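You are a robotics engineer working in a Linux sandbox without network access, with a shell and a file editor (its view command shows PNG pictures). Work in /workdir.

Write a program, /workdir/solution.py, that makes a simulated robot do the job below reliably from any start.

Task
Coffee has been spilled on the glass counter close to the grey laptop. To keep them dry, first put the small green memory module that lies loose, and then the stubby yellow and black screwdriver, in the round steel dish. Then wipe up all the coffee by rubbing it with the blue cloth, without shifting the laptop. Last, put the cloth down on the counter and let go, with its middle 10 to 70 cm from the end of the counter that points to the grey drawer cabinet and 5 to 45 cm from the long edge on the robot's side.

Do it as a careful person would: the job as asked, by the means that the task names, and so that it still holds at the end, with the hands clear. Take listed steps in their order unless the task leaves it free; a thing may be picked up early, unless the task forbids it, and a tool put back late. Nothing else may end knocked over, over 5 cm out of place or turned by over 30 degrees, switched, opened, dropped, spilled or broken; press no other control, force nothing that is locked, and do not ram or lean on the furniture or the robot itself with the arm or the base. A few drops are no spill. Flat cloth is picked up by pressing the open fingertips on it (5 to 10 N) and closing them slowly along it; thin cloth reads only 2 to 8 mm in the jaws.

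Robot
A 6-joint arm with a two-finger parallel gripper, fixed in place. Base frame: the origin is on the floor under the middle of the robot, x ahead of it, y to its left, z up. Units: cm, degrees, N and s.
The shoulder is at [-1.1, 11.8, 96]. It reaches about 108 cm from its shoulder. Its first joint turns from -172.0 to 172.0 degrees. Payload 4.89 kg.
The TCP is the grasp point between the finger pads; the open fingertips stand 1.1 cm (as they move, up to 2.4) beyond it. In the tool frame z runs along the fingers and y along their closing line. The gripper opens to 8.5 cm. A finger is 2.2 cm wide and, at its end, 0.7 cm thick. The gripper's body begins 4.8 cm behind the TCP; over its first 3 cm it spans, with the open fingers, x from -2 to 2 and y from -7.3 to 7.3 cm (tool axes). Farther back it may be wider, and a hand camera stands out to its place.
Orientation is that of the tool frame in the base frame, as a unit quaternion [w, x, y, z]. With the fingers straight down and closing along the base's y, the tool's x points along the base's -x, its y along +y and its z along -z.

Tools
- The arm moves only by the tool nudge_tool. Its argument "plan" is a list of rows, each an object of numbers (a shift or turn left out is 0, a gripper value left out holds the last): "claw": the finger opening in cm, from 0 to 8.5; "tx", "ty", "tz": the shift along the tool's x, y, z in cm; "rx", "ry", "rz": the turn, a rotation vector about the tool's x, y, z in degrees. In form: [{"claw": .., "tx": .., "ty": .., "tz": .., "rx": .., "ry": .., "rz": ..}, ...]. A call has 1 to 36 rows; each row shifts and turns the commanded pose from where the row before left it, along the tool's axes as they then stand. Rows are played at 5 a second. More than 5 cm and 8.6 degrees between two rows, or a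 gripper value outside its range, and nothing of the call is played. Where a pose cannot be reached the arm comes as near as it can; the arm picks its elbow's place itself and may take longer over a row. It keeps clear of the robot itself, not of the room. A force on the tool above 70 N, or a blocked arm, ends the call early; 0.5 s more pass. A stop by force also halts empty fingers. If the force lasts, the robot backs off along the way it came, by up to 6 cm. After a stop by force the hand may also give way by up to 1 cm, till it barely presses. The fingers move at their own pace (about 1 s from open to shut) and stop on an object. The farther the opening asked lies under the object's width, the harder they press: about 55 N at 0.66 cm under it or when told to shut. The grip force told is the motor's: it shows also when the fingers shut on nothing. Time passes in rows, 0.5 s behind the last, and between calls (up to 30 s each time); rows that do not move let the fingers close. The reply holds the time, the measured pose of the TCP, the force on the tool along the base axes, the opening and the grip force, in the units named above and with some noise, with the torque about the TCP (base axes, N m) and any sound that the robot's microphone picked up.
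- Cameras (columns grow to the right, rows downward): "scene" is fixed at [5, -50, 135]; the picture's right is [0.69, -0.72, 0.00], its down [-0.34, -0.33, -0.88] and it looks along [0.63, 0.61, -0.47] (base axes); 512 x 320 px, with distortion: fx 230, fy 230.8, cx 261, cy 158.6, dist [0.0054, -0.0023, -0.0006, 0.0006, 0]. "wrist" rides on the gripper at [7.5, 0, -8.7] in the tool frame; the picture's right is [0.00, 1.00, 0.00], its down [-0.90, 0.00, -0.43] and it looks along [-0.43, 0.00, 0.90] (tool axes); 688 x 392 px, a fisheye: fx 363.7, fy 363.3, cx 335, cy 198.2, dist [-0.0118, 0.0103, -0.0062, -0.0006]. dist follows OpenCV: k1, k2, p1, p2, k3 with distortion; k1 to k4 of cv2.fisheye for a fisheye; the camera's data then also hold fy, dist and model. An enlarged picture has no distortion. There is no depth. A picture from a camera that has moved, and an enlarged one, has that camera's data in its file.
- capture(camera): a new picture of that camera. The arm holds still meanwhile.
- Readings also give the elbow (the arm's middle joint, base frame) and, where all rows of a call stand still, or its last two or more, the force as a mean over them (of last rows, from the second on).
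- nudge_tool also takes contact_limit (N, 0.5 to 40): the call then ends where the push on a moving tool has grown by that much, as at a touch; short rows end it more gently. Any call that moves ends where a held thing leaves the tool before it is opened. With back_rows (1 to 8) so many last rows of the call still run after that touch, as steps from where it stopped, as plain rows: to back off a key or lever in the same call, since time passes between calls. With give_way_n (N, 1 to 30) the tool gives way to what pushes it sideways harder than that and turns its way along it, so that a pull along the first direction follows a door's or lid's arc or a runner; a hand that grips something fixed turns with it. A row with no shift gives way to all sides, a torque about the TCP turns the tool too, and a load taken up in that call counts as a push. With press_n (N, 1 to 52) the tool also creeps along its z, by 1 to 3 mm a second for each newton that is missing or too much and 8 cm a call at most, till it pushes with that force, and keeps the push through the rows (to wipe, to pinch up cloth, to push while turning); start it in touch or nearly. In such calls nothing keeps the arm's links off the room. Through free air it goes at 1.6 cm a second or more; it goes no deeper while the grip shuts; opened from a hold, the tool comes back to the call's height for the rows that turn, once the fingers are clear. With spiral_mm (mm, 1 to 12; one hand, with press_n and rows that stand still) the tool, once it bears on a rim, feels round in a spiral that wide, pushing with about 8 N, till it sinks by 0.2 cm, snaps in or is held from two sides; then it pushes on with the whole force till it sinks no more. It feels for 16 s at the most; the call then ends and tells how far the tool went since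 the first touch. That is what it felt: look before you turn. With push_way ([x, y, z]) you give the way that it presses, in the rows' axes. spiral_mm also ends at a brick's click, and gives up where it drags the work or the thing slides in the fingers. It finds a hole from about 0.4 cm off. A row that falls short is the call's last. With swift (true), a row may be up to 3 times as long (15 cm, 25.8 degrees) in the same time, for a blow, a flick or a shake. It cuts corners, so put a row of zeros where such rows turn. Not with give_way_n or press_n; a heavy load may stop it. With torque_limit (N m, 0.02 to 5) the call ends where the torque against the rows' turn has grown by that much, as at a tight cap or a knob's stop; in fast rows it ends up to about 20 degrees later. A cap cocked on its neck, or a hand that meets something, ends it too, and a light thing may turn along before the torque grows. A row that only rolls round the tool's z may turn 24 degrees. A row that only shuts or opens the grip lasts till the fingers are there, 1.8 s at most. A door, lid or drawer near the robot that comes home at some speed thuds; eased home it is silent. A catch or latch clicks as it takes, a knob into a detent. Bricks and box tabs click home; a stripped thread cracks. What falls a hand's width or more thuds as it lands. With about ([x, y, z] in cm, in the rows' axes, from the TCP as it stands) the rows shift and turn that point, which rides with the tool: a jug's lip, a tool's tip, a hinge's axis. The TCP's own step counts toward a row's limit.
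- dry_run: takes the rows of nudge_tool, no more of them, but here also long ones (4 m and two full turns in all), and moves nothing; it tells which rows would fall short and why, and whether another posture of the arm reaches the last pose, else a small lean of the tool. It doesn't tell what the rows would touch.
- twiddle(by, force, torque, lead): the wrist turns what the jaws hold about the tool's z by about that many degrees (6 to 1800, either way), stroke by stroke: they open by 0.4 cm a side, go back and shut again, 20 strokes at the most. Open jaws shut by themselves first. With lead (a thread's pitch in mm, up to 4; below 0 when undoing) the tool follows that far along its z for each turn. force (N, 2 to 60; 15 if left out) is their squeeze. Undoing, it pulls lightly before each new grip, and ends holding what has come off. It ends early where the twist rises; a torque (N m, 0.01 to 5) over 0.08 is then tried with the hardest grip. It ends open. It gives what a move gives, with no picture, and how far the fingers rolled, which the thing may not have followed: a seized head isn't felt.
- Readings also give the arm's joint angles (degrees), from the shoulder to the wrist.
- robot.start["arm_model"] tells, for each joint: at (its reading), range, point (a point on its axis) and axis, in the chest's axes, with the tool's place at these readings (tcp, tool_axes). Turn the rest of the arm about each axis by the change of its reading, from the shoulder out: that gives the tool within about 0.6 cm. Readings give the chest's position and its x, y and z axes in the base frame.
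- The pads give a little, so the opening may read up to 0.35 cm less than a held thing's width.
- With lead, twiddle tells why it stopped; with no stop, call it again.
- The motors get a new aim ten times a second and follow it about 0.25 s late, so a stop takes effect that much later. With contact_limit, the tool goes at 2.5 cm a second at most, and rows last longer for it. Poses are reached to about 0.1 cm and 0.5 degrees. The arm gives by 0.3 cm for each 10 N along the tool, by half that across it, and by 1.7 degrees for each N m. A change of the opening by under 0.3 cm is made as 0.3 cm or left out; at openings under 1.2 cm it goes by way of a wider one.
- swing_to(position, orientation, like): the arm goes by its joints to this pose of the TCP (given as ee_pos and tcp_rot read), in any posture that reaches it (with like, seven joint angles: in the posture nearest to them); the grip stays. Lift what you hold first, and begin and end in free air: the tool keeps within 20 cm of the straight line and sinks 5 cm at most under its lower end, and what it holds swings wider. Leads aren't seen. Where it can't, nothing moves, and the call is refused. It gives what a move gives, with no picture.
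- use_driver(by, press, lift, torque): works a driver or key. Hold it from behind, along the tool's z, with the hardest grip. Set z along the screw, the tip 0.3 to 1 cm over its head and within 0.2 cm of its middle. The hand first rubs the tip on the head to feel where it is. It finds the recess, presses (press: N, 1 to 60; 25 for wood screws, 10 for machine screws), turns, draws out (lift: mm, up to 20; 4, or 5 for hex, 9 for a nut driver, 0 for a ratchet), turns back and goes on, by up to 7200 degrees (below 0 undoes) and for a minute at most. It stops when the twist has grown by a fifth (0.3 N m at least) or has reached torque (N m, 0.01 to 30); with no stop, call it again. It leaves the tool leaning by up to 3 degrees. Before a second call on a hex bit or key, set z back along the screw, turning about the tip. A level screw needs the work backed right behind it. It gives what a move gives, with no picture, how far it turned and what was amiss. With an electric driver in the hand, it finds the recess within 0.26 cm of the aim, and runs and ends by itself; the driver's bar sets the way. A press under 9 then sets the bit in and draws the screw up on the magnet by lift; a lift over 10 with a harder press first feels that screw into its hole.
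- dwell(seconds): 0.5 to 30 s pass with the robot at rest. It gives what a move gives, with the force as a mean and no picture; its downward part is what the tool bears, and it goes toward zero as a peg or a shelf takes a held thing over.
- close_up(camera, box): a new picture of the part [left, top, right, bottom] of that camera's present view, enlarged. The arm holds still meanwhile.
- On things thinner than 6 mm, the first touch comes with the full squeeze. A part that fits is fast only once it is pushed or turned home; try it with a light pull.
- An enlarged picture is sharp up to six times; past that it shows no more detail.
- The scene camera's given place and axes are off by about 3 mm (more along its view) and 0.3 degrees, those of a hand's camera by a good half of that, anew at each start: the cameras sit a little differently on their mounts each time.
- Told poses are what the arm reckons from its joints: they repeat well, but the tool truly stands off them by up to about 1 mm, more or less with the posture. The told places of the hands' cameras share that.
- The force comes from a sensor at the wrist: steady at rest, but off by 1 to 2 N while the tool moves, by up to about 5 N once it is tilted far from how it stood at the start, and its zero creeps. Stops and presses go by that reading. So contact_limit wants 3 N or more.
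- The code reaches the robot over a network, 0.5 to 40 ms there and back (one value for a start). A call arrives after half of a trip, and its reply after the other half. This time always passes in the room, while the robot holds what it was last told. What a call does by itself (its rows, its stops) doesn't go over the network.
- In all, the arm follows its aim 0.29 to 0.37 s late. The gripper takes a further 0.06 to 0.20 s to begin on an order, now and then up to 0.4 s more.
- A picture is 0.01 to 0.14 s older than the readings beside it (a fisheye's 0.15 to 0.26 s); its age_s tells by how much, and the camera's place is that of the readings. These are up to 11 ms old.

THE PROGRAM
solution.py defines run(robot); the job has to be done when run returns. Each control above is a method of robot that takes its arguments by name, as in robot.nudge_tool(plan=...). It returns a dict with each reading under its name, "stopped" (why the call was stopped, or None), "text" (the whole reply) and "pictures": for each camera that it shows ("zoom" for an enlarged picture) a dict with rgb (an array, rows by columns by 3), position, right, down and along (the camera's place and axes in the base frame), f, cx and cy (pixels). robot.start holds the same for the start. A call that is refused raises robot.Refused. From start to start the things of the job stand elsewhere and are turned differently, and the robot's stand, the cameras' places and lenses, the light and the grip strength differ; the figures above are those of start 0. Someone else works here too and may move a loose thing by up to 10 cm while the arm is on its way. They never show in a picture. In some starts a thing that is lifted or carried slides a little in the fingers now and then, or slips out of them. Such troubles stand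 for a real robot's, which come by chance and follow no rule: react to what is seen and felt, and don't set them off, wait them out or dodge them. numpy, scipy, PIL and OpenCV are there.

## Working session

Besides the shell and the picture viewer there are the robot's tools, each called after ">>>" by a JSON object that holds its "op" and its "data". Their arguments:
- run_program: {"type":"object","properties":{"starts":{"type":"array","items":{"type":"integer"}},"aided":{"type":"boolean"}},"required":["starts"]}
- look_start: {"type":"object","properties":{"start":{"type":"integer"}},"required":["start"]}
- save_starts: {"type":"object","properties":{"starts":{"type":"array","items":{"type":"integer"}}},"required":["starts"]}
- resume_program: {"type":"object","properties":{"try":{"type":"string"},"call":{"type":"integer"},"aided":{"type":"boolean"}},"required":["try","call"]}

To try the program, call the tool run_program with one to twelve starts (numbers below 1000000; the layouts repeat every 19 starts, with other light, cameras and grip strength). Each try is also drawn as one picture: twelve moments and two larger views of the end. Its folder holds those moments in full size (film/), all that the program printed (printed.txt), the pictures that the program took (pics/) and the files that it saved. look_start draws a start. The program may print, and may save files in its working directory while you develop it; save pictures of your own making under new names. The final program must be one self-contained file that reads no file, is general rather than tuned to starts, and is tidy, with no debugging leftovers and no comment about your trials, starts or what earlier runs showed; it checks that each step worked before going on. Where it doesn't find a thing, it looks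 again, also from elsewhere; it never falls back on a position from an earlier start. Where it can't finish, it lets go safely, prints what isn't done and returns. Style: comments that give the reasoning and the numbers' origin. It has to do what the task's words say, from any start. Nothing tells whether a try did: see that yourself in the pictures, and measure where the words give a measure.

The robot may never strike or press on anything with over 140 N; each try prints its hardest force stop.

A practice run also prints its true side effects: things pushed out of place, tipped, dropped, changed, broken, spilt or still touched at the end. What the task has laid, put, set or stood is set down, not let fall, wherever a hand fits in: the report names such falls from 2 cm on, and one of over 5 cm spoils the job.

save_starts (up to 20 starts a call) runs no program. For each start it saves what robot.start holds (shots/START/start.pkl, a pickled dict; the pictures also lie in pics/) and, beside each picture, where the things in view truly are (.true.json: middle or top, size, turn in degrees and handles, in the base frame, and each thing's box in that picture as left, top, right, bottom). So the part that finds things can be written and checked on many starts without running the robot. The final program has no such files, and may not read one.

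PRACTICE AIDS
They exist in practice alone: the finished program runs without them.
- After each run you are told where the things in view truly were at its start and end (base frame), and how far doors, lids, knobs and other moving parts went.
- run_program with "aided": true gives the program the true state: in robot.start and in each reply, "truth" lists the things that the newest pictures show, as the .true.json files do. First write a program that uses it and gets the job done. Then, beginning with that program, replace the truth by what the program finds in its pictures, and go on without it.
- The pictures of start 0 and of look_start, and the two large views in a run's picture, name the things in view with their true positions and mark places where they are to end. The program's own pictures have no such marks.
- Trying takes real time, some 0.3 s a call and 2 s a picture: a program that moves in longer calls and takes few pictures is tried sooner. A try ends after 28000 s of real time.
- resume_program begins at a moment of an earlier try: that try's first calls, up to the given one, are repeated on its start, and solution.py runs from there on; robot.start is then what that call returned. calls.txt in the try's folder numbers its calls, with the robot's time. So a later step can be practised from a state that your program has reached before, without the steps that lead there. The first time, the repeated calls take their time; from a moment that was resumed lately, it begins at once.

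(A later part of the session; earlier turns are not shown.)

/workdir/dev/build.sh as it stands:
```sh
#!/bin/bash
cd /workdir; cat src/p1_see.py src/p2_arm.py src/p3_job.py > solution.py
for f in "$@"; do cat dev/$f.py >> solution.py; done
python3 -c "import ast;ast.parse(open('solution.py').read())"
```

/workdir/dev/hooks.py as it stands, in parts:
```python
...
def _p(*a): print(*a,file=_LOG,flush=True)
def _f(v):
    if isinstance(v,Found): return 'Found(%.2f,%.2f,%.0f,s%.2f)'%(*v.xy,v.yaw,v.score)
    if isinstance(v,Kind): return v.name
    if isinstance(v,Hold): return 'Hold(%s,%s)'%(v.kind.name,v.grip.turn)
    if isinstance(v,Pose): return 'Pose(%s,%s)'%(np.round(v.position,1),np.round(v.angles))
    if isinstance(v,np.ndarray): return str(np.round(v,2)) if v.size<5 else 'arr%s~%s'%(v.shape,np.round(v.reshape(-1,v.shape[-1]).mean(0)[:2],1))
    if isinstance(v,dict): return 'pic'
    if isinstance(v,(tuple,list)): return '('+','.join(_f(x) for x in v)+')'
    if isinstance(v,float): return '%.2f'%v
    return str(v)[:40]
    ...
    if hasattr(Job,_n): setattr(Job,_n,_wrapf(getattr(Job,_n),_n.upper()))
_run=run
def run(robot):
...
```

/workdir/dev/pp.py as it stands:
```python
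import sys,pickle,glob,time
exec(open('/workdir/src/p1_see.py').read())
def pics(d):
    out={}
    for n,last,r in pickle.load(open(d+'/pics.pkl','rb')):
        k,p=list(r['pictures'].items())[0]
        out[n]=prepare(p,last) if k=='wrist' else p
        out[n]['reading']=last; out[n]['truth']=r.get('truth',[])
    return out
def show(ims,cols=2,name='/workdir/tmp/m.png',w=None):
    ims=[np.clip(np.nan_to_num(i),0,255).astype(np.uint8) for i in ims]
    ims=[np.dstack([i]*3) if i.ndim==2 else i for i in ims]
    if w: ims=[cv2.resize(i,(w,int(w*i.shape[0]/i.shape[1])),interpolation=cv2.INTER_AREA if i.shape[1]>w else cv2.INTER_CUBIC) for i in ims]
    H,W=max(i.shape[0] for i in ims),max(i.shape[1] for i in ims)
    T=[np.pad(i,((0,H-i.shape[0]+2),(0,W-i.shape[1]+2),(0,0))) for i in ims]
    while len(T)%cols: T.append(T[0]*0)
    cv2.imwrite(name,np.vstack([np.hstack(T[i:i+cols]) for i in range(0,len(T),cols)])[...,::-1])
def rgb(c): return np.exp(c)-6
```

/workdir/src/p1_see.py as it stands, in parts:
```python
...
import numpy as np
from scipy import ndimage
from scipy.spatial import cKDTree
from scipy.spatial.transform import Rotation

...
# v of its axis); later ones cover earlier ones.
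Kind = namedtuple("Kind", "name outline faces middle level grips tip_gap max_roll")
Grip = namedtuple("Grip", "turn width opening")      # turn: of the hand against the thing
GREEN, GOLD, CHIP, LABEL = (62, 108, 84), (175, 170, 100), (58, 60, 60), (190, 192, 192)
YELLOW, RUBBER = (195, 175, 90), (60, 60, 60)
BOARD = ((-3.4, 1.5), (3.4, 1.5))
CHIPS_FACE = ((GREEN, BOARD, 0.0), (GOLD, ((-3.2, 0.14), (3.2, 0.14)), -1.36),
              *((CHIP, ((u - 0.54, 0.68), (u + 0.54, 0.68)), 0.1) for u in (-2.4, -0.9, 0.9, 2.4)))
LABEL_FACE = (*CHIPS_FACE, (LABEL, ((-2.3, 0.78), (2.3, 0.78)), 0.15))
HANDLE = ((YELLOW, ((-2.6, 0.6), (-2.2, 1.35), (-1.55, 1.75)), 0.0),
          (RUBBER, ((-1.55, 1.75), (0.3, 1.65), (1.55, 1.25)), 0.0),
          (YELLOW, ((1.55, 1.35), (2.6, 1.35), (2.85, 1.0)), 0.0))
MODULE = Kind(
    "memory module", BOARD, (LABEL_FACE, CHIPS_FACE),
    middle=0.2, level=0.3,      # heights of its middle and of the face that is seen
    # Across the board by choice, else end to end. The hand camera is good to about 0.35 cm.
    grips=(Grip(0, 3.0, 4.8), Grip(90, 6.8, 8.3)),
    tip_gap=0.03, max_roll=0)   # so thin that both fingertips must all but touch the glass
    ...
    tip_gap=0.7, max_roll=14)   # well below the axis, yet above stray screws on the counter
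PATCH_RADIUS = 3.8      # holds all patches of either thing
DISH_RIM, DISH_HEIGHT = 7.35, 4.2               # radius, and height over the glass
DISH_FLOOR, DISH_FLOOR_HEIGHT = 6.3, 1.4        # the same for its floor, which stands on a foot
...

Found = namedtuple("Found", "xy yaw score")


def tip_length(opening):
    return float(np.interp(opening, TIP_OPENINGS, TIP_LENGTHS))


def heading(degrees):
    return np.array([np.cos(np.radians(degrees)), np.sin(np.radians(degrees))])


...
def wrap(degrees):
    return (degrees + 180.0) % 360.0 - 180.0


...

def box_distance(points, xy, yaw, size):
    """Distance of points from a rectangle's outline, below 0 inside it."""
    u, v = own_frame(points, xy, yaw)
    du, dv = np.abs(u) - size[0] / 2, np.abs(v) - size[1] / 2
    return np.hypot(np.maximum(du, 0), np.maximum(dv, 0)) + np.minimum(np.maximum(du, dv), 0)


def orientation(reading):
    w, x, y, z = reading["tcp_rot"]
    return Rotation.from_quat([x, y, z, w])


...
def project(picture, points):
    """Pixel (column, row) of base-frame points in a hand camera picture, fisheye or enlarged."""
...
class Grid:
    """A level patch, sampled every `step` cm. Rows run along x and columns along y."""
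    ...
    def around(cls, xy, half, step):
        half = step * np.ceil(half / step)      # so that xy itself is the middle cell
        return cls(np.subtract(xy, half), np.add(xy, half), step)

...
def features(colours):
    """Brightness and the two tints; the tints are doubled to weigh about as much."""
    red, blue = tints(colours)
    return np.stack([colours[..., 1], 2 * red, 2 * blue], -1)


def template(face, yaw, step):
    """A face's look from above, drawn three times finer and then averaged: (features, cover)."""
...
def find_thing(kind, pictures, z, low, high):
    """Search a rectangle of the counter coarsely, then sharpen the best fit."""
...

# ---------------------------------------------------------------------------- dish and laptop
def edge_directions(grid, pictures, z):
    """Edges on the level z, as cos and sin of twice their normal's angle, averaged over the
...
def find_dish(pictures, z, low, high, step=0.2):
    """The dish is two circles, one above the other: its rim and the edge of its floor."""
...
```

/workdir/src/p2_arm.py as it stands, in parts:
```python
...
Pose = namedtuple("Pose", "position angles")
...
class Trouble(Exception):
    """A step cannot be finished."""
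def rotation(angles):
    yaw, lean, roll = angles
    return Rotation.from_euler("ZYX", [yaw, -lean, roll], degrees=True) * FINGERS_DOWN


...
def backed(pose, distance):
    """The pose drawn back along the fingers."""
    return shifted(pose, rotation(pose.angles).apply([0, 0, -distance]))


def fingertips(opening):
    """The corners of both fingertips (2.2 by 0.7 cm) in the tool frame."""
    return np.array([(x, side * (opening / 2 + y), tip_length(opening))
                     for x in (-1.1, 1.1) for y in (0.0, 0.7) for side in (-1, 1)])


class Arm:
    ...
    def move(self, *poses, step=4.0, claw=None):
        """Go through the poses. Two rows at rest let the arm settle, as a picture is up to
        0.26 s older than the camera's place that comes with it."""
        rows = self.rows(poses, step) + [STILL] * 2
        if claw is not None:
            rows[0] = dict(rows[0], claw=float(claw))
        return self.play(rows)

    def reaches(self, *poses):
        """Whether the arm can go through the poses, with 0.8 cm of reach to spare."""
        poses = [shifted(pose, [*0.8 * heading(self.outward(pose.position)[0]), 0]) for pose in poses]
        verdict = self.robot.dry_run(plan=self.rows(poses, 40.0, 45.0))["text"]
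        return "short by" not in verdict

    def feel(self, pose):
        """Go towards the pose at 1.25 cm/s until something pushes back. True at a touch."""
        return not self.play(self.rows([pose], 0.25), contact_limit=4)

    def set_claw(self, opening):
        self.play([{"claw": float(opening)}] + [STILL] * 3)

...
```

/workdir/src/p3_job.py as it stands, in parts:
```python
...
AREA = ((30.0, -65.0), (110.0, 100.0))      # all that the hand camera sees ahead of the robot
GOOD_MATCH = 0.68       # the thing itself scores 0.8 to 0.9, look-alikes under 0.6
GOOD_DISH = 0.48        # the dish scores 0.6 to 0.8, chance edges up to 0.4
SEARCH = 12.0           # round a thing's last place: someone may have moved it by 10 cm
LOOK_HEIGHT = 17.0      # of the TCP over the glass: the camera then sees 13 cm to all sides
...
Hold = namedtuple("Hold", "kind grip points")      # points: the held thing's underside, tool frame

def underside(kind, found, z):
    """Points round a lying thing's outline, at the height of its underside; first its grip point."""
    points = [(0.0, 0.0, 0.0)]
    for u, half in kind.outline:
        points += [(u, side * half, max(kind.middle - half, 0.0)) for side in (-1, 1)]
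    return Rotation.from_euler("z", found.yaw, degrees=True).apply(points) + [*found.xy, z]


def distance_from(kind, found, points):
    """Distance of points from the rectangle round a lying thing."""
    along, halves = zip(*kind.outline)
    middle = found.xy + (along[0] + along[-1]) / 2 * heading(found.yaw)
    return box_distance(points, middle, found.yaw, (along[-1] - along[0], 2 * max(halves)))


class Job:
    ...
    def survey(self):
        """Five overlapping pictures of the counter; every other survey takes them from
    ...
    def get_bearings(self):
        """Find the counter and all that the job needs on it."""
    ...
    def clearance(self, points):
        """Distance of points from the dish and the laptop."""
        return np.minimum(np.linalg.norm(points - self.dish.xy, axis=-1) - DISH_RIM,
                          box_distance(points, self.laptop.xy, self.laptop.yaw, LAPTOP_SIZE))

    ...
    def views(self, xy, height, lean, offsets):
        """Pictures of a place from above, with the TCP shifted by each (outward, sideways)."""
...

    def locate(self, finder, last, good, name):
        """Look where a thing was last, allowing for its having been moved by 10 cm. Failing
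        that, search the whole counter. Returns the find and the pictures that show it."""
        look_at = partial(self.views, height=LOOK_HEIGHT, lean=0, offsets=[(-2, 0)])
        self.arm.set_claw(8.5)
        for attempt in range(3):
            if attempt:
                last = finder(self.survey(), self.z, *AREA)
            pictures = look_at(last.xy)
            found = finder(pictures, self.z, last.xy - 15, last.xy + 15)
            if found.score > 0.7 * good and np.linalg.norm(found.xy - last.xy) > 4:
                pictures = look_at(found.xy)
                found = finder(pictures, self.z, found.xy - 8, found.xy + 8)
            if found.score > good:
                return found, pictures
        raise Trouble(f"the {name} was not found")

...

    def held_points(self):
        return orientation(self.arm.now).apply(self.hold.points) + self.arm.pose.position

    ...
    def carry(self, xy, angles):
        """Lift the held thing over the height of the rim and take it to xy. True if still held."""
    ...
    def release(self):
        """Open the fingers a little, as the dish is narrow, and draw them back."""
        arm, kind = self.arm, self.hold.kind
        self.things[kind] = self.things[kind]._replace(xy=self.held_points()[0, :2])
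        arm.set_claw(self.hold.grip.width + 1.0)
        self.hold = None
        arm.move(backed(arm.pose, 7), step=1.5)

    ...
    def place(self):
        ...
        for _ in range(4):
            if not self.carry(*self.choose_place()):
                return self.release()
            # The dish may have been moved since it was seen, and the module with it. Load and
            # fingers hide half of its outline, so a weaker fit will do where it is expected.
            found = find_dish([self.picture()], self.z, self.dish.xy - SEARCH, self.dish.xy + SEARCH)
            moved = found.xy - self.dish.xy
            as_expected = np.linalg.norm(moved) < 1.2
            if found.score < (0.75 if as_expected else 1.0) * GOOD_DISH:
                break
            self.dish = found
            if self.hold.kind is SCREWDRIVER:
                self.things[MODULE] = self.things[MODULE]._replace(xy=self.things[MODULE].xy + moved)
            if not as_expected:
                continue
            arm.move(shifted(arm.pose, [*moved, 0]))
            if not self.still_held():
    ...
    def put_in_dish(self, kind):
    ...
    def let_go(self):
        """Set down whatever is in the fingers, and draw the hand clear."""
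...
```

View /workdir/runs/020_start21/film.png

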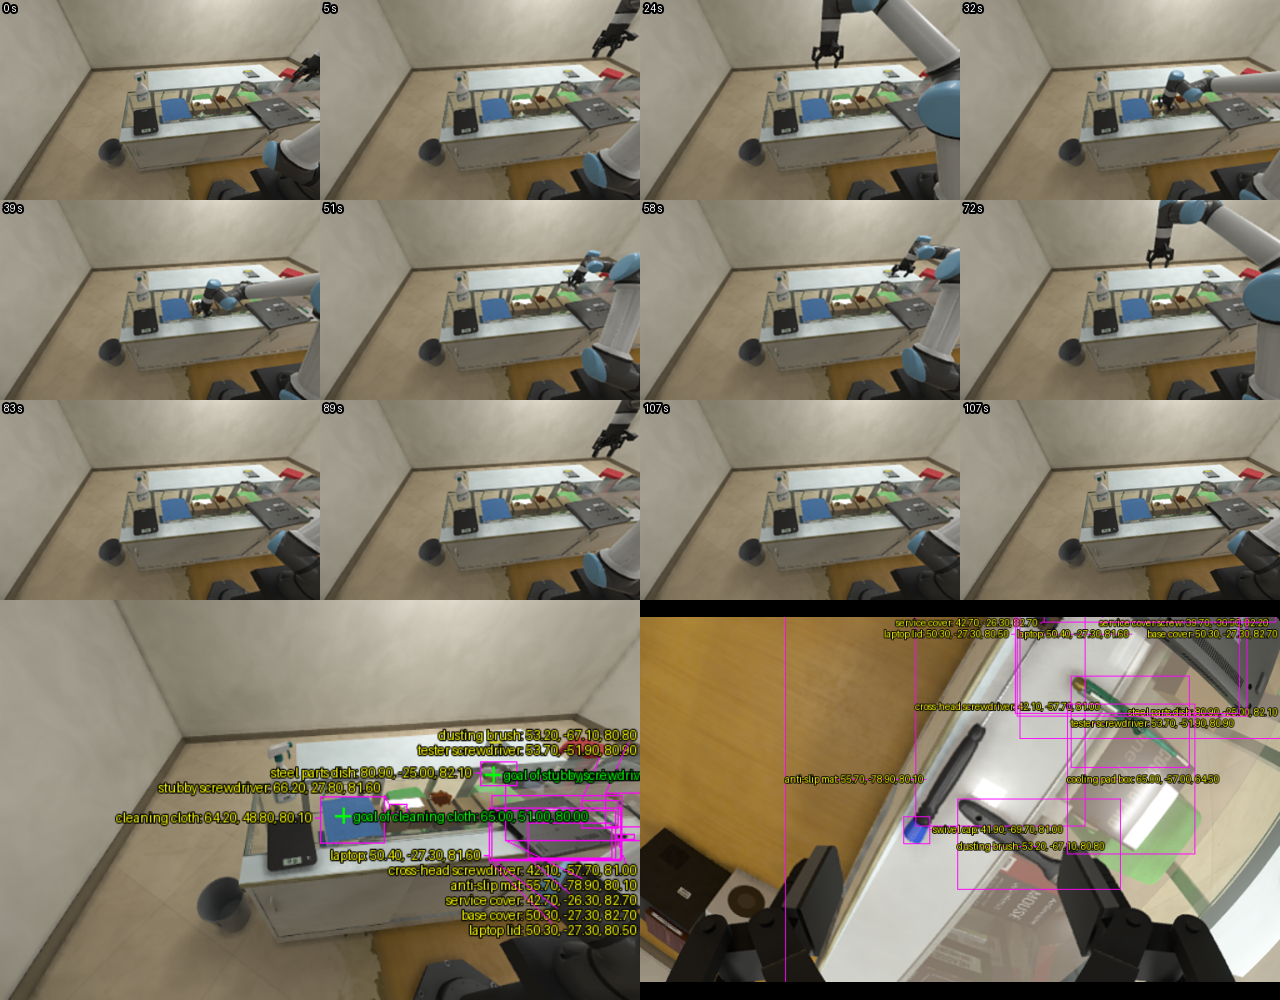

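```bash
cd /workdir && cat > tmp/a.py <<'E'
exec(open('/workdir/dev/pp.py').read())
P=pics('runs/020_start21')
k=sorted(P); print(k)
show([cv2.resize(P[30]['rgb'][60:330,180:520],None,fx=2,fy=2,interpolation=cv2.INTER_CUBIC),P[34]['rgb']],2)
E
python3 tmp/a.py;  grep -B7 "PICK screwdriver -> None" runs/020_start22/log.txt | grep -E "find_thing|CHOOSE|PICK" | cut -c1-150;  grep -B12 -A4 "PICK memory module -> None" runs/020_start27/log.txt | cut -c1-170;  grep -B12 -A2 "PICK memory module -> None" runs/020_start37/log.txt | cut -c1-170
```

```text
[3, 5, 7, 9, 11, 14, 17, 30, 32, 34, 36, 38, 40, 42, 44, 46, 48, 50, 52, 54]
  find_thing screwdriver -> Found(67.40,19.40,-72,s0.89)
  CHOOSE_GRASP screwdriver -> ((0,3.40,5.60),Pose([67.4 19.4 81.9],[-72.   0.   0.]))
  find_thing screwdriver -> Found(60.30,19.15,-56,s0.83)
  PICK screwdriver -> None
  find_thing screwdriver -> Found(57.30,19.25,-62,s0.88)
  CHOOSE_GRASP screwdriver -> ((0,3.40,5.60),Pose([57.3 19.2 81.9],[-62.   0.   0.]))
  find_thing screwdriver -> Found(57.30,18.95,-58,s0.68)
  PICK screwdriver -> None
  find_thing screwdriver -> Found(57.25,19.10,-62,s0.88)
  CHOOSE_GRASP screwdriver -> ((0,3.40,5.60),Pose([57.3 19.1 81.9],[-62.   0.   0.]))
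  find_thing screwdriver -> Found(57.25,18.85,-60,s0.68)
  PICK screwdriver -> None
  find_thing screwdriver -> Found(57.15,19.10,-62,s0.88)
  CHOOSE_GRASP screwdriver -> ((0,3.40,5.60),Pose([57.2 19.1 81.9],[-62.   0.   0.]))
  find_thing screwdriver -> Found(57.30,18.95,-58,s0.67)
  PICK screwdriver -> None
  find_thing screwdriver -> Found(57.15,19.10,-62,s0.88)
  CHOOSE_GRASP screwdriver -> ((0,3.40,5.60),Pose([57.2 19.1 81.9],[-62.   0.   0.]))
  find_thing screwdriver -> Found(57.30,18.85,-58,s0.68)
  PICK screwdriver -> None
  find_thing screwdriver -> Found(57.15,19.10,-62,s0.88)
  CHOOSE_GRASP screwdriver -> ((0,3.40,5.60),Pose([57.2 19.1 81.9],[-62.   0.   0.]))
  find_thing screwdriver -> Found(57.30,18.95,-58,s0.68)
  PICK screwdriver -> None
    #16 dry would fall short: row 2 (row 2: joint 3 at its end (1 is at 
    #17 dry every row is in reach
  CHOOSE_GRASP memory module -> ((0,3.00,4.80),Pose([91.8 31.8 81.9],[76.  5.  0.]))
    #18 t32 n11 [91.68, 31.4, 87.92] F [-0.3, 0.5, 0.4] w 4.84 0.0 
    #19 picture
  find_thing memory module -> Found(91.85,32.00,78,s0.80)
    #20 t34 n3 [91.76, 31.48, 86.94] F [-0.4, 0.2, 0.3] w 4.84 0.2 
    #21 t39 n25 [91.82, 31.83, 82.2] F [0.2, 0.1, 0.8] w 4.84 0.2 stopped in row 22: the force on the tool changed by as much as was asked; the commanded pose now lies on
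    #22 t41 n3 [91.84, 31.84, 82.42] F [0.2, 0.4, -0.1] w 4.84 0.1 
    #23 t43 n4 [91.87, 31.85, 82.82] F [0.4, 0.6, 0.8] w 2.33 0.1 stopped in row 3: the held thing left the tool; the commanded pose is now the measured one
    #24 t44 n4 [91.87, 31.84, 82.74] F [0.1, 0.5, 0.3] w 4.8 0.0 
    #25 t46 n6 [91.74, 31.41, 88.76] F [0.2, 0.3, 0.0] w 4.8 0.1 
  PICK memory module -> None
    #26 t48 n5 [85.84, 29.22, 96.71] F [0.1, 0.5, 0.1] w 4.8 0.0 
    #27 t50 n4 [85.84, 29.22, 96.71] F [0.1, 0.3, 0.3] w 8.52 0.0 
    #28 t52 n10 [85.7, 29.69, 96.77] F [0.1, 0.1, 0.1] w 8.52 0.0 
    #29 picture
  IS_IN_DISH memory module -> False
    #31 dry every row is in reach
  CHOOSE_GRASP memory module -> ((0,3.00,4.80),Pose([70.8 14.8 82.2],[64.  0. -0.]))
    #32 t60 n11 [70.82, 14.77, 88.14] F [0.1, 0.7, 0.2] w 4.84 0.0 
    #33 picture
  find_thing memory module -> Found(70.75,14.90,-116,s0.83)
    #34 t62 n3 [70.73, 14.87, 87.15] F [0.4, 0.1, 0.5] w 4.84 0.0 
    #35 t67 n25 [70.79, 14.87, 82.15] F [0.0, -0.5, 0.8] w 4.84 0.1 stopped in row 23: the force on the tool changed by as much as was asked; the commanded pose now lies 
    #36 t68 n3 [70.76, 14.89, 82.39] F [0.4, 0.5, 0.1] w 4.84 0.0 
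    #37 t70 n4 [70.75, 14.9, 82.4] F [0.0, 0.2, 0.1] w 2.53 0.0 
    #38 t72 n4 [70.75, 14.9, 82.4] F [-0.1, 0.0, -0.1] w 4.84 0.1 
    #39 t73 n6 [70.72, 14.89, 88.39] F [-0.1, -0.1, -0.1] w 4.84 0.1 
  PICK memory module -> None
    #40 t75 n5 [70.68, 14.89, 97.03] F [0.1, -0.4, -0.1] w 4.84 0.0 
    #41 t77 n4 [70.68, 14.89, 97.02] F [0.2, 0.0, -0.3] w 8.51 0.0 
```

View /workdir/tmp/m.png

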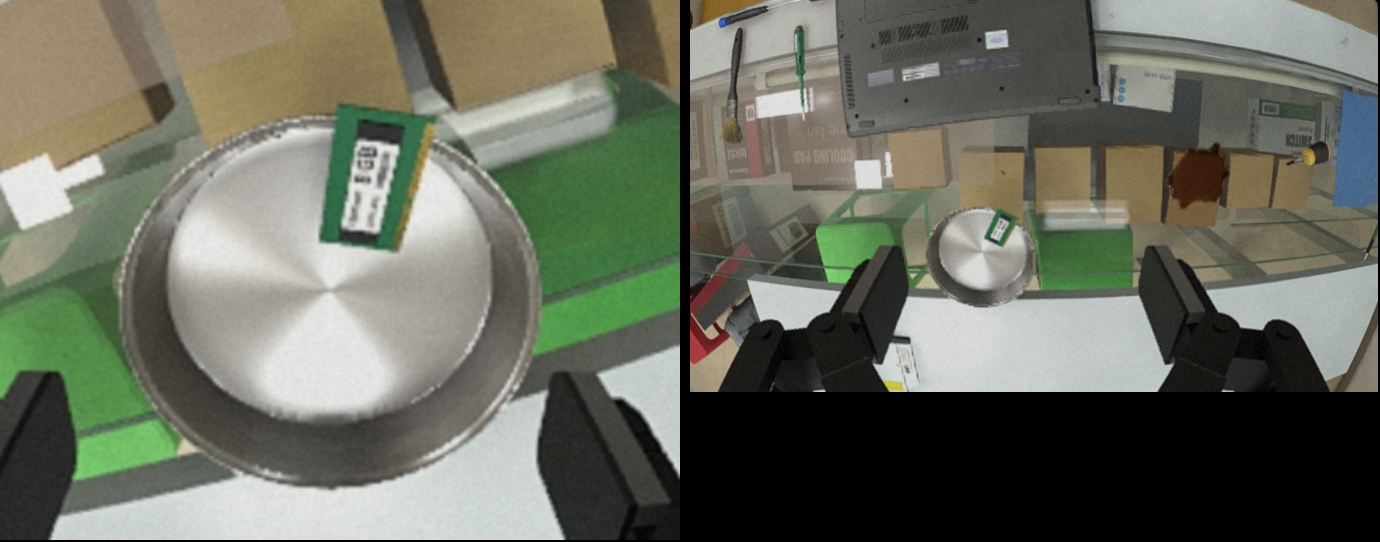

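```bash
cd /workdir && sed -n 18,75p runs/020_start37/log.txt | cut -c1-140; grep -A22 "PICK memory module -> None" runs/020_start27/log.txt | cut -c1-140; cat > tmp/a.py <<'E'
exec(open('/workdir/dev/pp.py').read())
P=pics('runs/020_start37'); Q=pics('runs/020_start27')
k=[n for n in sorted(P) if n>=33][:3]; q=[n for n in sorted(Q) if n>=19][:3]; print(k,q)
show([P[n]['rgb'][:,120:570] for n in k]+[Q[n]['rgb'][:,120:570] for n in q],3)
E
python3 tmp/a.py
```

```text
  find_thing memory module -> Found(61.75,12.15,-100,s0.88)
  find_thing screwdriver -> Found(49.00,15.75,-144,s0.88)
    #12 t24 n4 [60.01, -27.96, 122.93] F [0.5, -0.2, 0.3] w 8.51 0.1 
    #13 t28 n14 [59.7, 11.83, 97.09] F [0.5, 0.0, -0.2] w 8.51 0.0 
    #14 picture
  find_thing memory module -> Found(61.85,12.30,-100,s0.90)
  IS_IN_DISH memory module -> False
    #15 dry every row is in reach
  CHOOSE_GRASP memory module -> ((0,3.00,4.80),Pose([61.9 12.3 82.1],[80.  0. -0.]))
    #16 t32 n13 [61.86, 12.24, 88.1] F [0.3, 0.3, 0.7] w 4.84 0.1 
    #17 picture
  find_thing memory module -> Found(61.60,12.40,-100,s0.82)
    #18 t34 n3 [61.61, 12.45, 87.19] F [0.6, 0.5, 0.6] w 4.84 0.0 
    #19 t39 n25 [61.63, 12.45, 82.15] F [-0.1, 0.8, 1.1] w 4.84 0.1 stopped in row 23: the force on the tool changed by as much as was asked
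    #20 t40 n3 [61.62, 12.46, 82.35] F [0.0, 0.4, 0.1] w 4.84 0.0 
    #21 t42 n4 [61.61, 12.46, 82.4] F [0.1, 0.5, -0.3] w 2.99 43.4 
  PICK memory module -> Hold(memory module,0)
    #22 dry every row is in reach
  CHOOSE_PLACE -> ([86.8 -7.1],[-3.08 -0.31 -0.19])
    #23 t44 n7 [61.58, 12.45, 87.32] F [-0.1, 0.2, 0.0] w 2.99 43.7 
  ROUTE -> [77.57 16.9 ]
    #24 t46 n24 [74.35, 16.0, 87.22] F [0.0, 0.1, 0.0] w 2.49 0.1 stopped in row 8: the held thing left the tool; the commanded pose is now 
    #25 t48 n4 [74.36, 16.0, 87.22] F [-0.3, 0.2, 0.0] w 4.0 0.1 
    #26 t50 n7 [74.38, 16.04, 94.23] F [-0.1, 0.1, -0.4] w 4.0 0.0 
  PLACE -> None
    #27 t51 n3 [74.4, 16.02, 97.03] F [-0.1, 0.1, -0.2] w 4.0 0.0 
    #28 t53 n4 [74.4, 16.02, 97.03] F [-0.1, 0.1, -0.7] w 8.51 0.1 
    #29 t56 n8 [72.35, 15.56, 97.03] F [0.5, -0.1, 0.0] w 8.51 0.0 
    #30 picture
  find_thing memory module -> Found(70.80,14.80,-116,s0.90)
  IS_IN_DISH memory module -> False
    #31 dry every row is in reach
  CHOOSE_GRASP memory module -> ((0,3.00,4.80),Pose([70.8 14.8 82.2],[64.  0. -0.]))
    #32 t60 n11 [70.82, 14.77, 88.14] F [0.1, 0.7, 0.2] w 4.84 0.0 
    #33 picture
  find_thing memory module -> Found(70.75,14.90,-116,s0.83)
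    #34 t62 n3 [70.73, 14.87, 87.15] F [0.4, 0.1, 0.5] w 4.84 0.0 
    #35 t67 n25 [70.79, 14.87, 82.15] F [0.0, -0.5, 0.8] w 4.84 0.1 stopped in row 23: the force on the tool changed by as much as was asked
    #36 t68 n3 [70.76, 14.89, 82.39] F [0.4, 0.5, 0.1] w 4.84 0.0 
    #37 t70 n4 [70.75, 14.9, 82.4] F [0.0, 0.2, 0.1] w 2.53 0.0 
    #38 t72 n4 [70.75, 14.9, 82.4] F [-0.1, 0.0, -0.1] w 4.84 0.1 
    #39 t73 n6 [70.72, 14.89, 88.39] F [-0.1, -0.1, -0.1] w 4.84 0.1 
  PICK memory module -> None
    #40 t75 n5 [70.68, 14.89, 97.03] F [0.1, -0.4, -0.1] w 4.84 0.0 
    #41 t77 n4 [70.68, 14.89, 97.02] F [0.2, 0.0, -0.3] w 8.51 0.0 
    #42 t79 n9 [68.89, 14.47, 97.06] F [0.5, 0.3, -0.5] w 8.51 0.1 
    #43 picture
  find_thing memory module -> Found(80.75,14.80,-112,s0.90)
    #44 t82 n5 [78.7, 14.46, 96.96] F [0.1, -0.1, -0.3] w 8.51 0.0 
    #45 picture
  find_thing memory module -> Found(80.75,14.80,-112,s0.90)
  IS_IN_DISH memory module -> False
    #46 dry every row is in reach
  CHOOSE_GRASP memory module -> ((0,3.00,4.80),Pose([80.8 14.8 82.2],[68.  0. -0.]))
    #47 t86 n12 [80.82, 14.73, 88.2] F [0.5, 0.5, -0.1] w 4.84 0.0 
    #48 picture
  find_thing memory module -> Found(80.60,14.90,-112,s0.83)
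    #49 t88 n3 [80.57, 14.98, 87.11] F [0.1, -0.1, 0.4] w 4.84 0.2 
  PICK memory module -> None
    #26 t48 n5 [85.84, 29.22, 96.71] F [0.1, 0.5, 0.1] w 4.8 0.0 
    #27 t50 n4 [85.84, 29.22, 96.71] F [0.1, 0.3, 0.3] w 8.52 0.0 
    #28 t52 n10 [85.7, 29.69, 96.77] F [0.1, 0.1, 0.1] w 8.52 0.0 
    #29 picture
  find_thing memory module -> Found(92.50,31.75,80,s0.84)
  IS_IN_DISH memory module -> False
    #30 dry would fall short: row 2, 3 (row 2: joint 3 at its end (1 is 
    #31 dry would fall short: row 2, 3 (row 2: joint 3 at its end (1 is 
    #32 dry would fall short: row 2 (row 2: joint 3 at its end (1 is at 
    #33 dry every row is in reach
  CHOOSE_GRASP memory module -> ((0,3.00,4.80),Pose([92.5 31.5 82. ],[80.  6.  0.]))
    #34 t57 n13 [92.34, 31.01, 87.89] F [0.2, 0.3, 0.5] w 4.8 0.0 
    #35 picture
  find_thing memory module -> Found(92.50,31.90,80,s0.80)
    #36 t59 n3 [92.41, 31.08, 86.96] F [-0.4, 0.5, -0.1] w 4.8 0.2 
    #37 t64 n25 [92.49, 31.61, 82.24] F [0.0, 0.9, 1.4] w 4.8 0.0 stopped in row 23: the force on the tool changed by as much as was asked; 
    #38 t66 n3 [92.49, 31.6, 82.47] F [-0.3, 0.7, 0.4] w 4.8 0.1 
    #39 t68 n4 [92.5, 31.59, 82.49] F [-0.1, 0.2, 0.3] w 3.0 33.4 
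  PICK memory module -> Hold(memory module,0)
    #40 dry every row is in reach
  CHOOSE_PLACE -> ([ 91.3  -32.25],[-22.47   6.27  -0.  ])
    #41 t70 n7 [92.38, 31.05, 87.3] F [0.1, 0.4, 0.1] w 3.0 33.4 
[33, 43, 45] [19, 29, 35]
```

View /workdir/tmp/m.png

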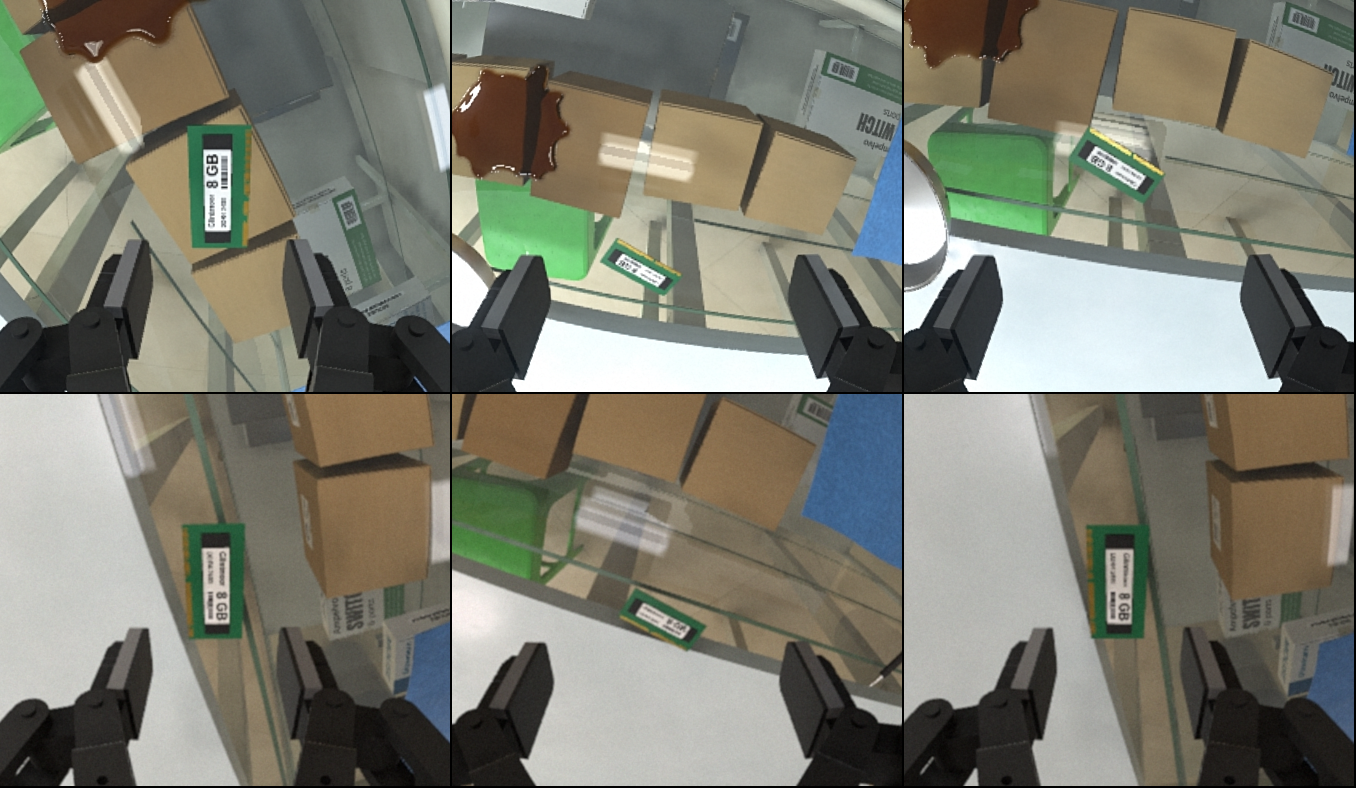

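```bash
cd /workdir && cp -r src src_v2 && python3 - <<'E'
s=open('src/p1_see.py').read()
s=s.replace('''from scipy import ndimage
''','''from scipy import ndimage
from scipy.optimize import minimize
''')
old='''Found = namedtuple("Found", "xy yaw score")
'''
new='''# rise: how much higher a thing is than if it lay on the glass; pitch and roll: its tilt.
Found = namedtuple("Found", "xy yaw score rise pitch roll", defaults=(0.0, 0.0, 0.0))
'''
assert old in s; s=s.replace(old,new)
old='''def box_distance('''
new='''def base_frame(kind, found, z, points):
    """Where points (u, v, height over the underside) of a thing are, the glass being at z."""
    turn = Rotation.from_euler("ZYX", [found.yaw, found.pitch, found.roll], degrees=True)
    return turn.apply(np.subtract(points, (0, 0, kind.middle))) + [*found.xy, z + found.rise + kind.middle]


def box_distance('''
s=s.replace(old,new,1)
old='''# ---------------------------------------------------------------------------- dish and laptop
'''
new='''def pose_scorer(kind, pictures, z):
    """A function that gives the score of `match` for a thing at any height and tilt."""
    grid = Grid.around((0, 0), PATCH_RADIUS, 0.2)
    looks, covers = zip(*(template(face, 0, grid.step) for face in kind.faces))
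    inside = covers[0] > 0.9
    points = np.column_stack([grid.xy[inside], np.full(inside.sum(), kind.level)])
    looks = np.array([look[inside] - look[inside].mean(0) for look in looks])
    images = [features(cv2.GaussianBlur(picture["log"], (0, 0), 0.8)) for picture in pictures]

    def score(found):
        total = 0.0
        for picture, image in zip(pictures, images):
            pixels = project(picture, base_frame(kind, found, z, points)).astype(np.float32)
            seen = cv2.remap(image, pixels[None], None, cv2.INTER_LINEAR)
            seen -= seen.mean(1)
            total += 2 * (looks * seen).sum((1, 2)) / ((looks ** 2).sum((1, 2)) + (seen ** 2).sum())
        return float(total.max()) / len(pictures)

    return score


def polish(score, found, steps):
    """Climb to the best score. `steps` are first steps in x, y, yaw, rise, pitch and roll; only
    as many of these are varied as there are steps."""
    def varied(numbers):
        x, y, *rest = numbers
        return found._replace(xy=np.array([x, y]), **dict(zip(("yaw", "rise", "pitch", "roll"), rest)))

    start = np.array([*found.xy, found.yaw, found.rise, found.pitch, found.roll])[:len(steps)]
    simplex = np.vstack([start, start + np.diag(steps)])
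    best = minimize(lambda numbers: -score(varied(numbers)), start, method="Nelder-Mead",
                    options={"initial_simplex": simplex, "xatol": 0.05, "fatol": 0.001})
    return varied(best.x)._replace(score=-best.fun)


def find_pose(kind, pictures, z, flat):
    """The height and tilt of a thing that was found in the first picture as if it lay flat.
    After a slip it may lean on the dish, by up to 40 degrees, or lie on the laptop."""
    score = pose_scorer(kind, pictures, z)
    eye = pictures[0]["position"]
    tilts = range(-40, 41, 20)
    guesses = [Found(flat.xy + (eye[:2] - flat.xy) * rise / (eye[2] - z - kind.level), flat.yaw, 0.0, rise, pitch, roll)
               for rise in np.arange(0, 4.3, 0.7) for pitch in tilts for roll in (tilts if kind is MODULE else [0])]
    steps = (0.3, 0.3, 5, 0.4, 8, 8)[:6 if kind is MODULE else 5]      # a round handle has no roll
    fits = [polish(score, guess, steps) for guess in sorted(guesses, key=score)[-4:]]
    return max(fits, key=lambda found: found.score)


''' + old
s=s.replace(old,new,1)
open('src/p1_see.py','w').write(s)
E
cat > tmp/a.py <<'E'
exec(open('/workdir/dev/pp.py').read())
def F(f): return '(%.2f,%.2f y%.0f s%.2f rise %.2f p%.0f r%.0f)'%(*f.xy,f.yaw,f.score,f.rise,f.pitch,f.roll)
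P=pics('runs/020_start21')
flat=find_thing(MODULE,[P[30]],80,np.array([63,-40]),np.array([93,-10])); print(F(flat))
for ks in ([30],[30,34],[30,32,34]):
    t=time.time(); print(ks,F(find_pose(MODULE,[P[k] for k in ks],80,flat)),time.time()-t)
for k in ([14],[14,17]):
    flat=find_thing(MODULE,[P[k[0]]],80,np.array([45,20]),np.array([65,40])); print(F(flat),F(find_pose(MODULE,[P[n] for n in k],80,flat)))
E
python3 tmp/a.py
```

```text
(78.15,-22.65 y150 s0.58 rise 0.00 p0 r0)
[30] (77.65,-22.63 y157 s0.85 rise 0.99 p-36 r-4) 0.11028432846069336
[30, 34] (77.06,-22.48 y156 s0.89 rise 1.83 p-30 r-1) 0.2455763816833496
[30, 32, 34] (76.76,-22.43 y157 s0.84 rise 2.62 p-32 r3) 0.2753598690032959
(54.85,29.55 y124 s0.83 rise 0.00 p0 r0) (55.03,29.73 y125 s0.95 rise -0.67 p-3 r9)
(54.85,29.55 y124 s0.83 rise 0.00 p0 r0) (54.78,29.62 y125 s0.90 rise -0.09 p-4 r12)
```

```bash
cd /workdir && python3 - <<'E'
s=open('src/p1_see.py').read()
old=s[s.index('Kind = namedtuple('):s.index('GREEN, GOLD')]
new='''Kind = namedtuple("Kind", "name outline faces middle level grips tip_gap tip_limit max_roll")
Grip = namedtuple("Grip", "turn u width opening")      # turn: of the hand against the thing
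'''
s=s.replace(old,new)
old=s[s.index('MODULE = Kind('):s.index('PATCH_RADIUS =')]
new='''# tip_gap is the height over a thing's underside that the fingertips go for; if they are stopped
# above tip_limit, they cannot grip. The openings allow for the hand camera's error of 0.35 cm.
MODULE = Kind(
    "memory module", BOARD, (LABEL_FACE, CHIPS_FACE),
    middle=0.2, level=0.3,      # heights of its middle and of the face that is seen
    # Across the board by choice, nearer one end or end to end where there is no room for that.
    grips=(Grip(0, 0.0, 3.0, 4.8), Grip(0, -2.0, 3.0, 4.8), Grip(0, 2.0, 3.0, 4.8), Grip(90, 0.0, 6.8, 8.3)),
    tip_gap=-1.2, tip_limit=0.9, max_roll=0)      # so thin that both fingertips feel for the glass
SCREWDRIVER = Kind(
    "screwdriver", ((-2.6, 0.6), (-1.5, 1.75), (0.3, 1.65), (2.8, 1.35), (2.9, 0.3), (7.0, 0.25)),
    (HANDLE,),
    middle=1.65, level=2.4,     # its axis, and the mean height of the handle's upper half
    grips=(Grip(0, 0.0, 3.4, 5.6),),
    tip_gap=0.7, tip_limit=1.4, max_roll=14)      # below the axis, yet above stray screws
'''
s=s.replace(old,new)
open('src/p1_see.py','w').write(s)

s=open('src/p3_job.py').read()
old=s[s.index('def underside('):s.index('def distance_from(')]
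new='''def underside(kind, found, z):
    """Points round a thing's outline, at the height of its underside; first its own origin."""
    points = [(0.0, 0.0, 0.0)]
    for u, half in kind.outline:
        points += [(u, side * half, max(kind.middle - half, 0.0)) for side in (-1, 1)]
    return base_frame(kind, found, z, points)


'''
s=s.replace(old,new)
old=s[s.index('    def locate(self, finder'):s.index('    def held_points(')]
new='''    def look_at(self, xy, sideways=(0,)):
        self.arm.set_claw(8.5)      # wide open, the fingers hide least
        return self.views(xy, LOOK_HEIGHT, 0, [(-2, offset) for offset in sideways])

    def locate_dish(self):
        """Look where the dish was last; failing that, search the whole counter."""
        for attempt in range(3):
            last = find_dish(self.survey(), self.z, *AREA) if attempt else self.dish
            found = find_dish(self.look_at(last.xy), self.z, last.xy - SEARCH, last.xy + SEARCH)
            if found.score > GOOD_DISH:
                self.dish = found
                return
        raise Trouble("the dish was not found")

    def locate(self, kind):
        """Look where the thing was last; failing that, search the whole counter. Only near to
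        something that it may lie on does it take more views to tell its height and tilt."""
        for attempt in range(3):
            last = find_thing(kind, self.survey(), self.z, *AREA) if attempt else self.things[kind]
            pictures = self.look_at(last.xy)
            found = find_thing(kind, pictures, self.z, last.xy - SEARCH - 3, last.xy + SEARCH + 3)
            if found.score < GOOD_MATCH or self.room(kind, found.xy) < 5:
                pictures += self.look_at(found.xy, (-6, 6))
                posed = find_pose(kind, pictures, self.z, found)
                found = posed if posed.rise > 0.7 else find_thing(kind, pictures, self.z, posed.xy - 5, posed.xy + 5)
            if found.score > GOOD_MATCH:
                self.things[kind] = found
                return pictures
        raise Trouble(f"the {kind.name} was not found")

    def is_in_dish(self, kind):
        """Find the thing anew, and tell whether all of it lies within the rim, low in the dish."""
        pictures = self.locate(kind)
        found = self.things[kind]
        if np.linalg.norm(found.xy - self.dish.xy) > DISH_RIM + SEARCH:
            return False
        dish = find_dish(pictures, self.z, found.xy - SEARCH, found.xy + SEARCH)
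        if dish.score < GOOD_DISH:
            return False
        self.dish = dish
        radii = np.linalg.norm(underside(kind, found, self.z)[:, :2] - dish.xy, axis=1)
        return radii.max() < DISH_RIM and found.rise < DISH_FLOOR_HEIGHT + 1.2

    # ------------------------------------------------------------ module and screwdriver
    def room(self, kind, points):
        """Distance of points from all that stands in the way of gripping this thing."""
        other = SCREWDRIVER if kind is MODULE else MODULE
        return np.minimum(self.clearance(points), distance_from(other, self.things[other], points))

    def grasp_pose(self, kind, grip, angles):
        """The open fingers astride the thing, their lowest corner level with its underside."""
        middle = base_frame(kind, self.things[kind], self.z, (grip.u, 0, kind.middle))
        turn = rotation(angles)
        above = -turn.apply(fingertips(grip.opening))[:, 2].min() - kind.middle
        fingers = turn.apply([0, 0, 1])
        return Pose(middle + fingers * above / fingers[2], np.array(angles, float))

    def choose_grasp(self, kind):
        """The most upright grasp that is in reach and has room for the fingers. Tipping the
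        fingers outward adds about 0.4 cm of reach for each degree."""
        found = self.things[kind]
        outward, _ = self.arm.outward(found.xy)
        options = []
        for grip, tilt in product(kind.grips, range(0, 33, 4)):
            off = wrap(2 * (found.yaw + grip.turn - outward)) / 2      # the camera stays inboard
            lean, roll = tilt * heading(-off)
            pose = self.grasp_pose(kind, grip, (outward + off, lean, np.clip(roll, -kind.max_roll, kind.max_roll)))
            tips = (rotation(pose.angles).apply(fingertips(grip.opening)) + pose.position)[:, :2]
            room = self.room(kind, tips).min()
            if found.rise:      # it may lean on the rim from inside, or lie on top of the laptop
                room = max(room, DISH_FLOOR - np.linalg.norm(tips - self.dish.xy, axis=1).max(), -1.0)
            options.append((tilt + grip.turn / 5 + 5 * abs(grip.u) + 50 * max(0.8 - room, 0), grip, pose))
        for _, grip, pose in sorted(options, key=lambda option: option[0]):
            if self.arm.reaches(backed(pose, 6), pose):
                return grip, pose
        raise Trouble(f"the {kind.name} is out of reach")

    def pick(self, kind):
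        """Grip the thing where it was just seen. Returns the hold, or None if that failed."""
        arm = self.arm
        grip, pose = self.choose_grasp(kind)
        arm.move(backed(pose, 10), backed(pose, 6), claw=grip.opening)
        # A last look, lined up as for the grip, trims the aim and shows if it has been moved.
        before = self.things[kind]
        found = polish(pose_scorer(kind, [self.picture()], self.z), before, (0.3, 0.3, 4))
        twist = found.yaw - before.yaw
        if found.score < 0.75 * GOOD_MATCH or np.linalg.norm(found.xy - before.xy) > 1.5 or abs(twist) > 12:
            return None
        self.things[kind] = found
        pose = self.grasp_pose(kind, grip, pose.angles + [twist, 0, 0])
        arm.move(backed(pose, 5))

        # The fingertips come forward as they close, so the hand stands back by that much.
        stand_back = tip_length(grip.width) - tip_length(grip.opening) + 0.03
        touched = arm.feel(backed(pose, stand_back + kind.tip_gap))
        height = arm.pose.position[2] - pose.position[2]
        if height < kind.tip_limit:
            if touched:
                arm.move(backed(arm.pose, stand_back))
            arm.set_claw(grip.width - 0.5)      # 30 to 40 N
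            if arm.grips(grip.width, 0.45):
                if touched and kind is MODULE and not found.rise:
                    self.z += height      # a touch tells the glass's height better than pictures
                points = underside(kind, found, self.z) - arm.pose.position
                return Hold(kind, grip, orientation(arm.now).inv().apply(points))
            arm.set_claw(grip.opening)
        arm.move(backed(arm.pose, 6), step=1.5)
        return None

'''
s=s.replace(old,new)
open('src/p3_job.py','w').write(s)
E
cat > tmp/a.py <<'E'
# low look: polish versus the old search, on all logged picks
exec(open('/workdir/dev/pp.py').read())
import re
R=re.compile(r'find_thing (memory module|screwdriver) -> Found\(([-\d.]+),([-\d.]+),([-\d]+),s([\d.]+)')
for d in sorted(glob.glob('runs/019_*')+glob.glob('runs/020_*')):
    P=pics(d); L=open(d+'/log.txt').read().split('\n'); out=[]; z=80
    for i,l in enumerate(L):
        if 'find_level' in l: z=float(l.split()[-1])
        if 'CHOOSE_GRASP' in l:
            hi=[m for m in map(R.search,L[:i]) if m][-1]; lo=R.search(L[i+3]); n=int(re.search(r'#(\d+)',L[i+2])[1])
            K=MODULE if 'mem' in hi[1] else SCREWDRIVER
            b=Found(np.array([float(hi[2]),float(hi[3])]),float(hi[4]),0)
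            f=polish(pose_scorer(K,[P[n]],z if K is MODULE else 80),b,(0.3,0.3,4))
            o=np.array([float(lo[2]),float(lo[3])])
            out.append('%s s%.2f(old %s) d%.2f dy%.0f%s'%(K.name[0],f.score,lo[5],np.linalg.norm(f.xy-o),wrap(2*(f.yaw-float(lo[4])))/2,' MOVED' if np.linalg.norm(o-b.xy)>1.5 else ''))
    print(d[5:],' | '.join(out))
E
python3 tmp/a.py
```

```text
019_start23 m s0.91(old 0.88) d0.01 dy-1 | s s0.16(old 0.50) d17.71 dy-12 MOVED | s s0.83(old 0.80) d0.05 dy1
019_start28 m s0.92(old 0.89) d0.01 dy-1 | s s0.81(old 0.80) d0.06 dy-0 | s s0.80(old 0.80) d0.11 dy0 | s s0.80(old 0.80) d0.11 dy1
019_start29 m s0.87(old 0.82) d0.05 dy1 | s s0.47(old 0.68) d12.31 dy-65 MOVED | s s0.80(old 0.77) d0.08 dy1
019_start31 m s0.87(old 0.83) d0.01 dy0 | s s0.85(old 0.81) d0.07 dy1
019_start32 m s0.89(old 0.85) d0.07 dy-1 | s s0.78(old 0.73) d0.04 dy1
019_start33 m s0.91(old 0.87) d0.07 dy1 | m s0.91(old 0.87) d0.18 dy-0 | s s0.17(old 0.79) d8.52 dy-73 MOVED | s s0.86(old 0.81) d0.05 dy-0
020_start19 m s0.90(old 0.88) d0.02 dy1 | s s0.50(old 0.70) d5.10 dy-17 MOVED | s s0.83(old 0.78) d0.03 dy1
020_start20 m s0.91(old 0.88) d0.05 dy0 | m s0.90(old 0.88) d0.11 dy-0 | s s0.83(old 0.79) d0.06 dy-1
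020_start21 m s0.89(old 0.86) d0.05 dy0
020_start22 m s0.91(old 0.88) d0.04 dy-0 | s s0.16(old 0.83) d6.69 dy-13 MOVED | s s0.71(old 0.68) d0.04 dy-2 | s s0.71(old 0.68) d0.07 dy2 | s s0.70(old 0.67) d0.04 dy-2 | s s0.71(old 0.68) d0.09 dy-2 | s s0.71(old 0.68) d0.09 dy0 | s s0.71(old 0.68) d0.12 dy-1
020_start24 m s0.90(old 0.86) d0.05 dy-1 | s s0.85(old 0.80) d0.10 dy-1
020_start25 m s0.82(old 0.77) d0.10 dy0 | m s0.84(old 0.88) d0.30 dy-1 | s s0.82(old 0.77) d0.07 dy2
020_start26 m s0.84(old 0.80) d0.03 dy-1 | s s0.79(old 0.75) d0.12 dy-2
020_start27 m s0.84(old 0.80) d0.05 dy-1 | m s0.85(old 0.80) d0.04 dy-1 | s s0.85(old 0.80) d0.07 dy1
020_start34 m s0.89(old 0.86) d0.06 dy1 | s s0.82(old 0.78) d0.14 dy-1
020_start35 m s0.86(old 0.81) d0.08 dy1 | s s0.85(old 0.80) d0.07 dy-0
020_start36 m s0.89(old 0.84) d0.09 dy1 | s s0.86(old 0.82) d0.03 dy0
020_start37 m s0.86(old 0.82) d0.08 dy1 | m s0.88(old 0.83) d0.03 dy0 | m s0.87(old 0.83) d0.04 dy0 | s s0.82(old 0.78) d0.13 dy-0 | s s0.83(old 0.80) d0.10 dy2
```

```bash
cd /workdir && python3 - <<'E'
s=open('src/p3_job.py').read()
old=s[s.index('GOOD_MATCH ='):s.index('SEARCH =')]
new='''# Scores that will do for a find anywhere, and for one just where it is expected.
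GOOD_MATCH, FAIR_MATCH = 0.68, 0.6      # the things score 0.7 to 0.9, look-alikes under 0.6
GOOD_DISH, FAIR_DISH = 0.48, 0.36       # the dish scores 0.6 to 0.8, chance edges up to 0.4
'''
s=s.replace(old,new).replace("0.75 * GOOD_MATCH","FAIR_MATCH").replace("(0.75 if as_expected else 1.0) * GOOD_DISH","(FAIR_DISH if as_expected else GOOD_DISH)")
open('src/p3_job.py','w').write(s)
h=open('dev/hooks.py').read()
h=h.replace("return 'Found(%.2f,%.2f,%.0f,s%.2f)'%(*v.xy,v.yaw,v.score)","return 'Found(%.2f,%.2f,%.0f,s%.2f'%(*v.xy,v.yaw,v.score)+(',rise%.2f,p%.0f,r%.0f)'%(v.rise,v.pitch,v.roll) if v.rise else ')')")
h=h.replace("'Hold(%s,%s)'%(v.kind.name,v.grip.turn)","'Hold(%s,%s,%s)'%(v.kind.name,v.grip.turn,v.grip.u)")
h=h.replace("_run=run","_ps=polish\ndef polish(s,f,steps):\n    r=_ps(s,f,steps)\n    if len(steps)==3: _p('  lastlook',_f(r))\n    return r\n_run=run")
open('dev/hooks.py','w').write(h)
E
cat > dev/rim.py <<'E'

def _run(robot):
    job=Job(robot); arm=job.arm; job.get_bearings()
    rng=np.random.default_rng(int(abs(job.dish.xy[0]*100+job.dish.xy[1]*1000)))
    for kind,count in ((MODULE,4),(SCREWDRIVER,3)):
        for k in range(count):
            try:
                for _ in range(4):
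                    job.is_in_dish(kind); job.hold=job.pick(kind)
                    if job.hold: break
                else: print(kind.name,'could not be picked for the test'); break
                out,_=arm.outward(job.dish.xy)
                side=out+180+rng.uniform(-70,70); r=rng.uniform(5.0,9.5); yaw=out+rng.uniform(-60,60)
                xy=job.dish.xy+r*heading(side)
                _p('  DROP r%.1f rel%.0f'%(r,wrap(yaw-side+180)))
                job.carry(xy,np.array([yaw,*arm.pose.angles[1:]])); job.release()
                t=arm.now['time']; job.put_in_dish(kind)
                _p('  RECOVERED %.0fs'%(arm.now['time']-t))
            except Trouble as e:
                print(kind.name,k,'TROUBLE',e); _p('  TROUBLE',e); job.let_go(); break
E
dev/build.sh hooks rim
```

```text
(no output)
```

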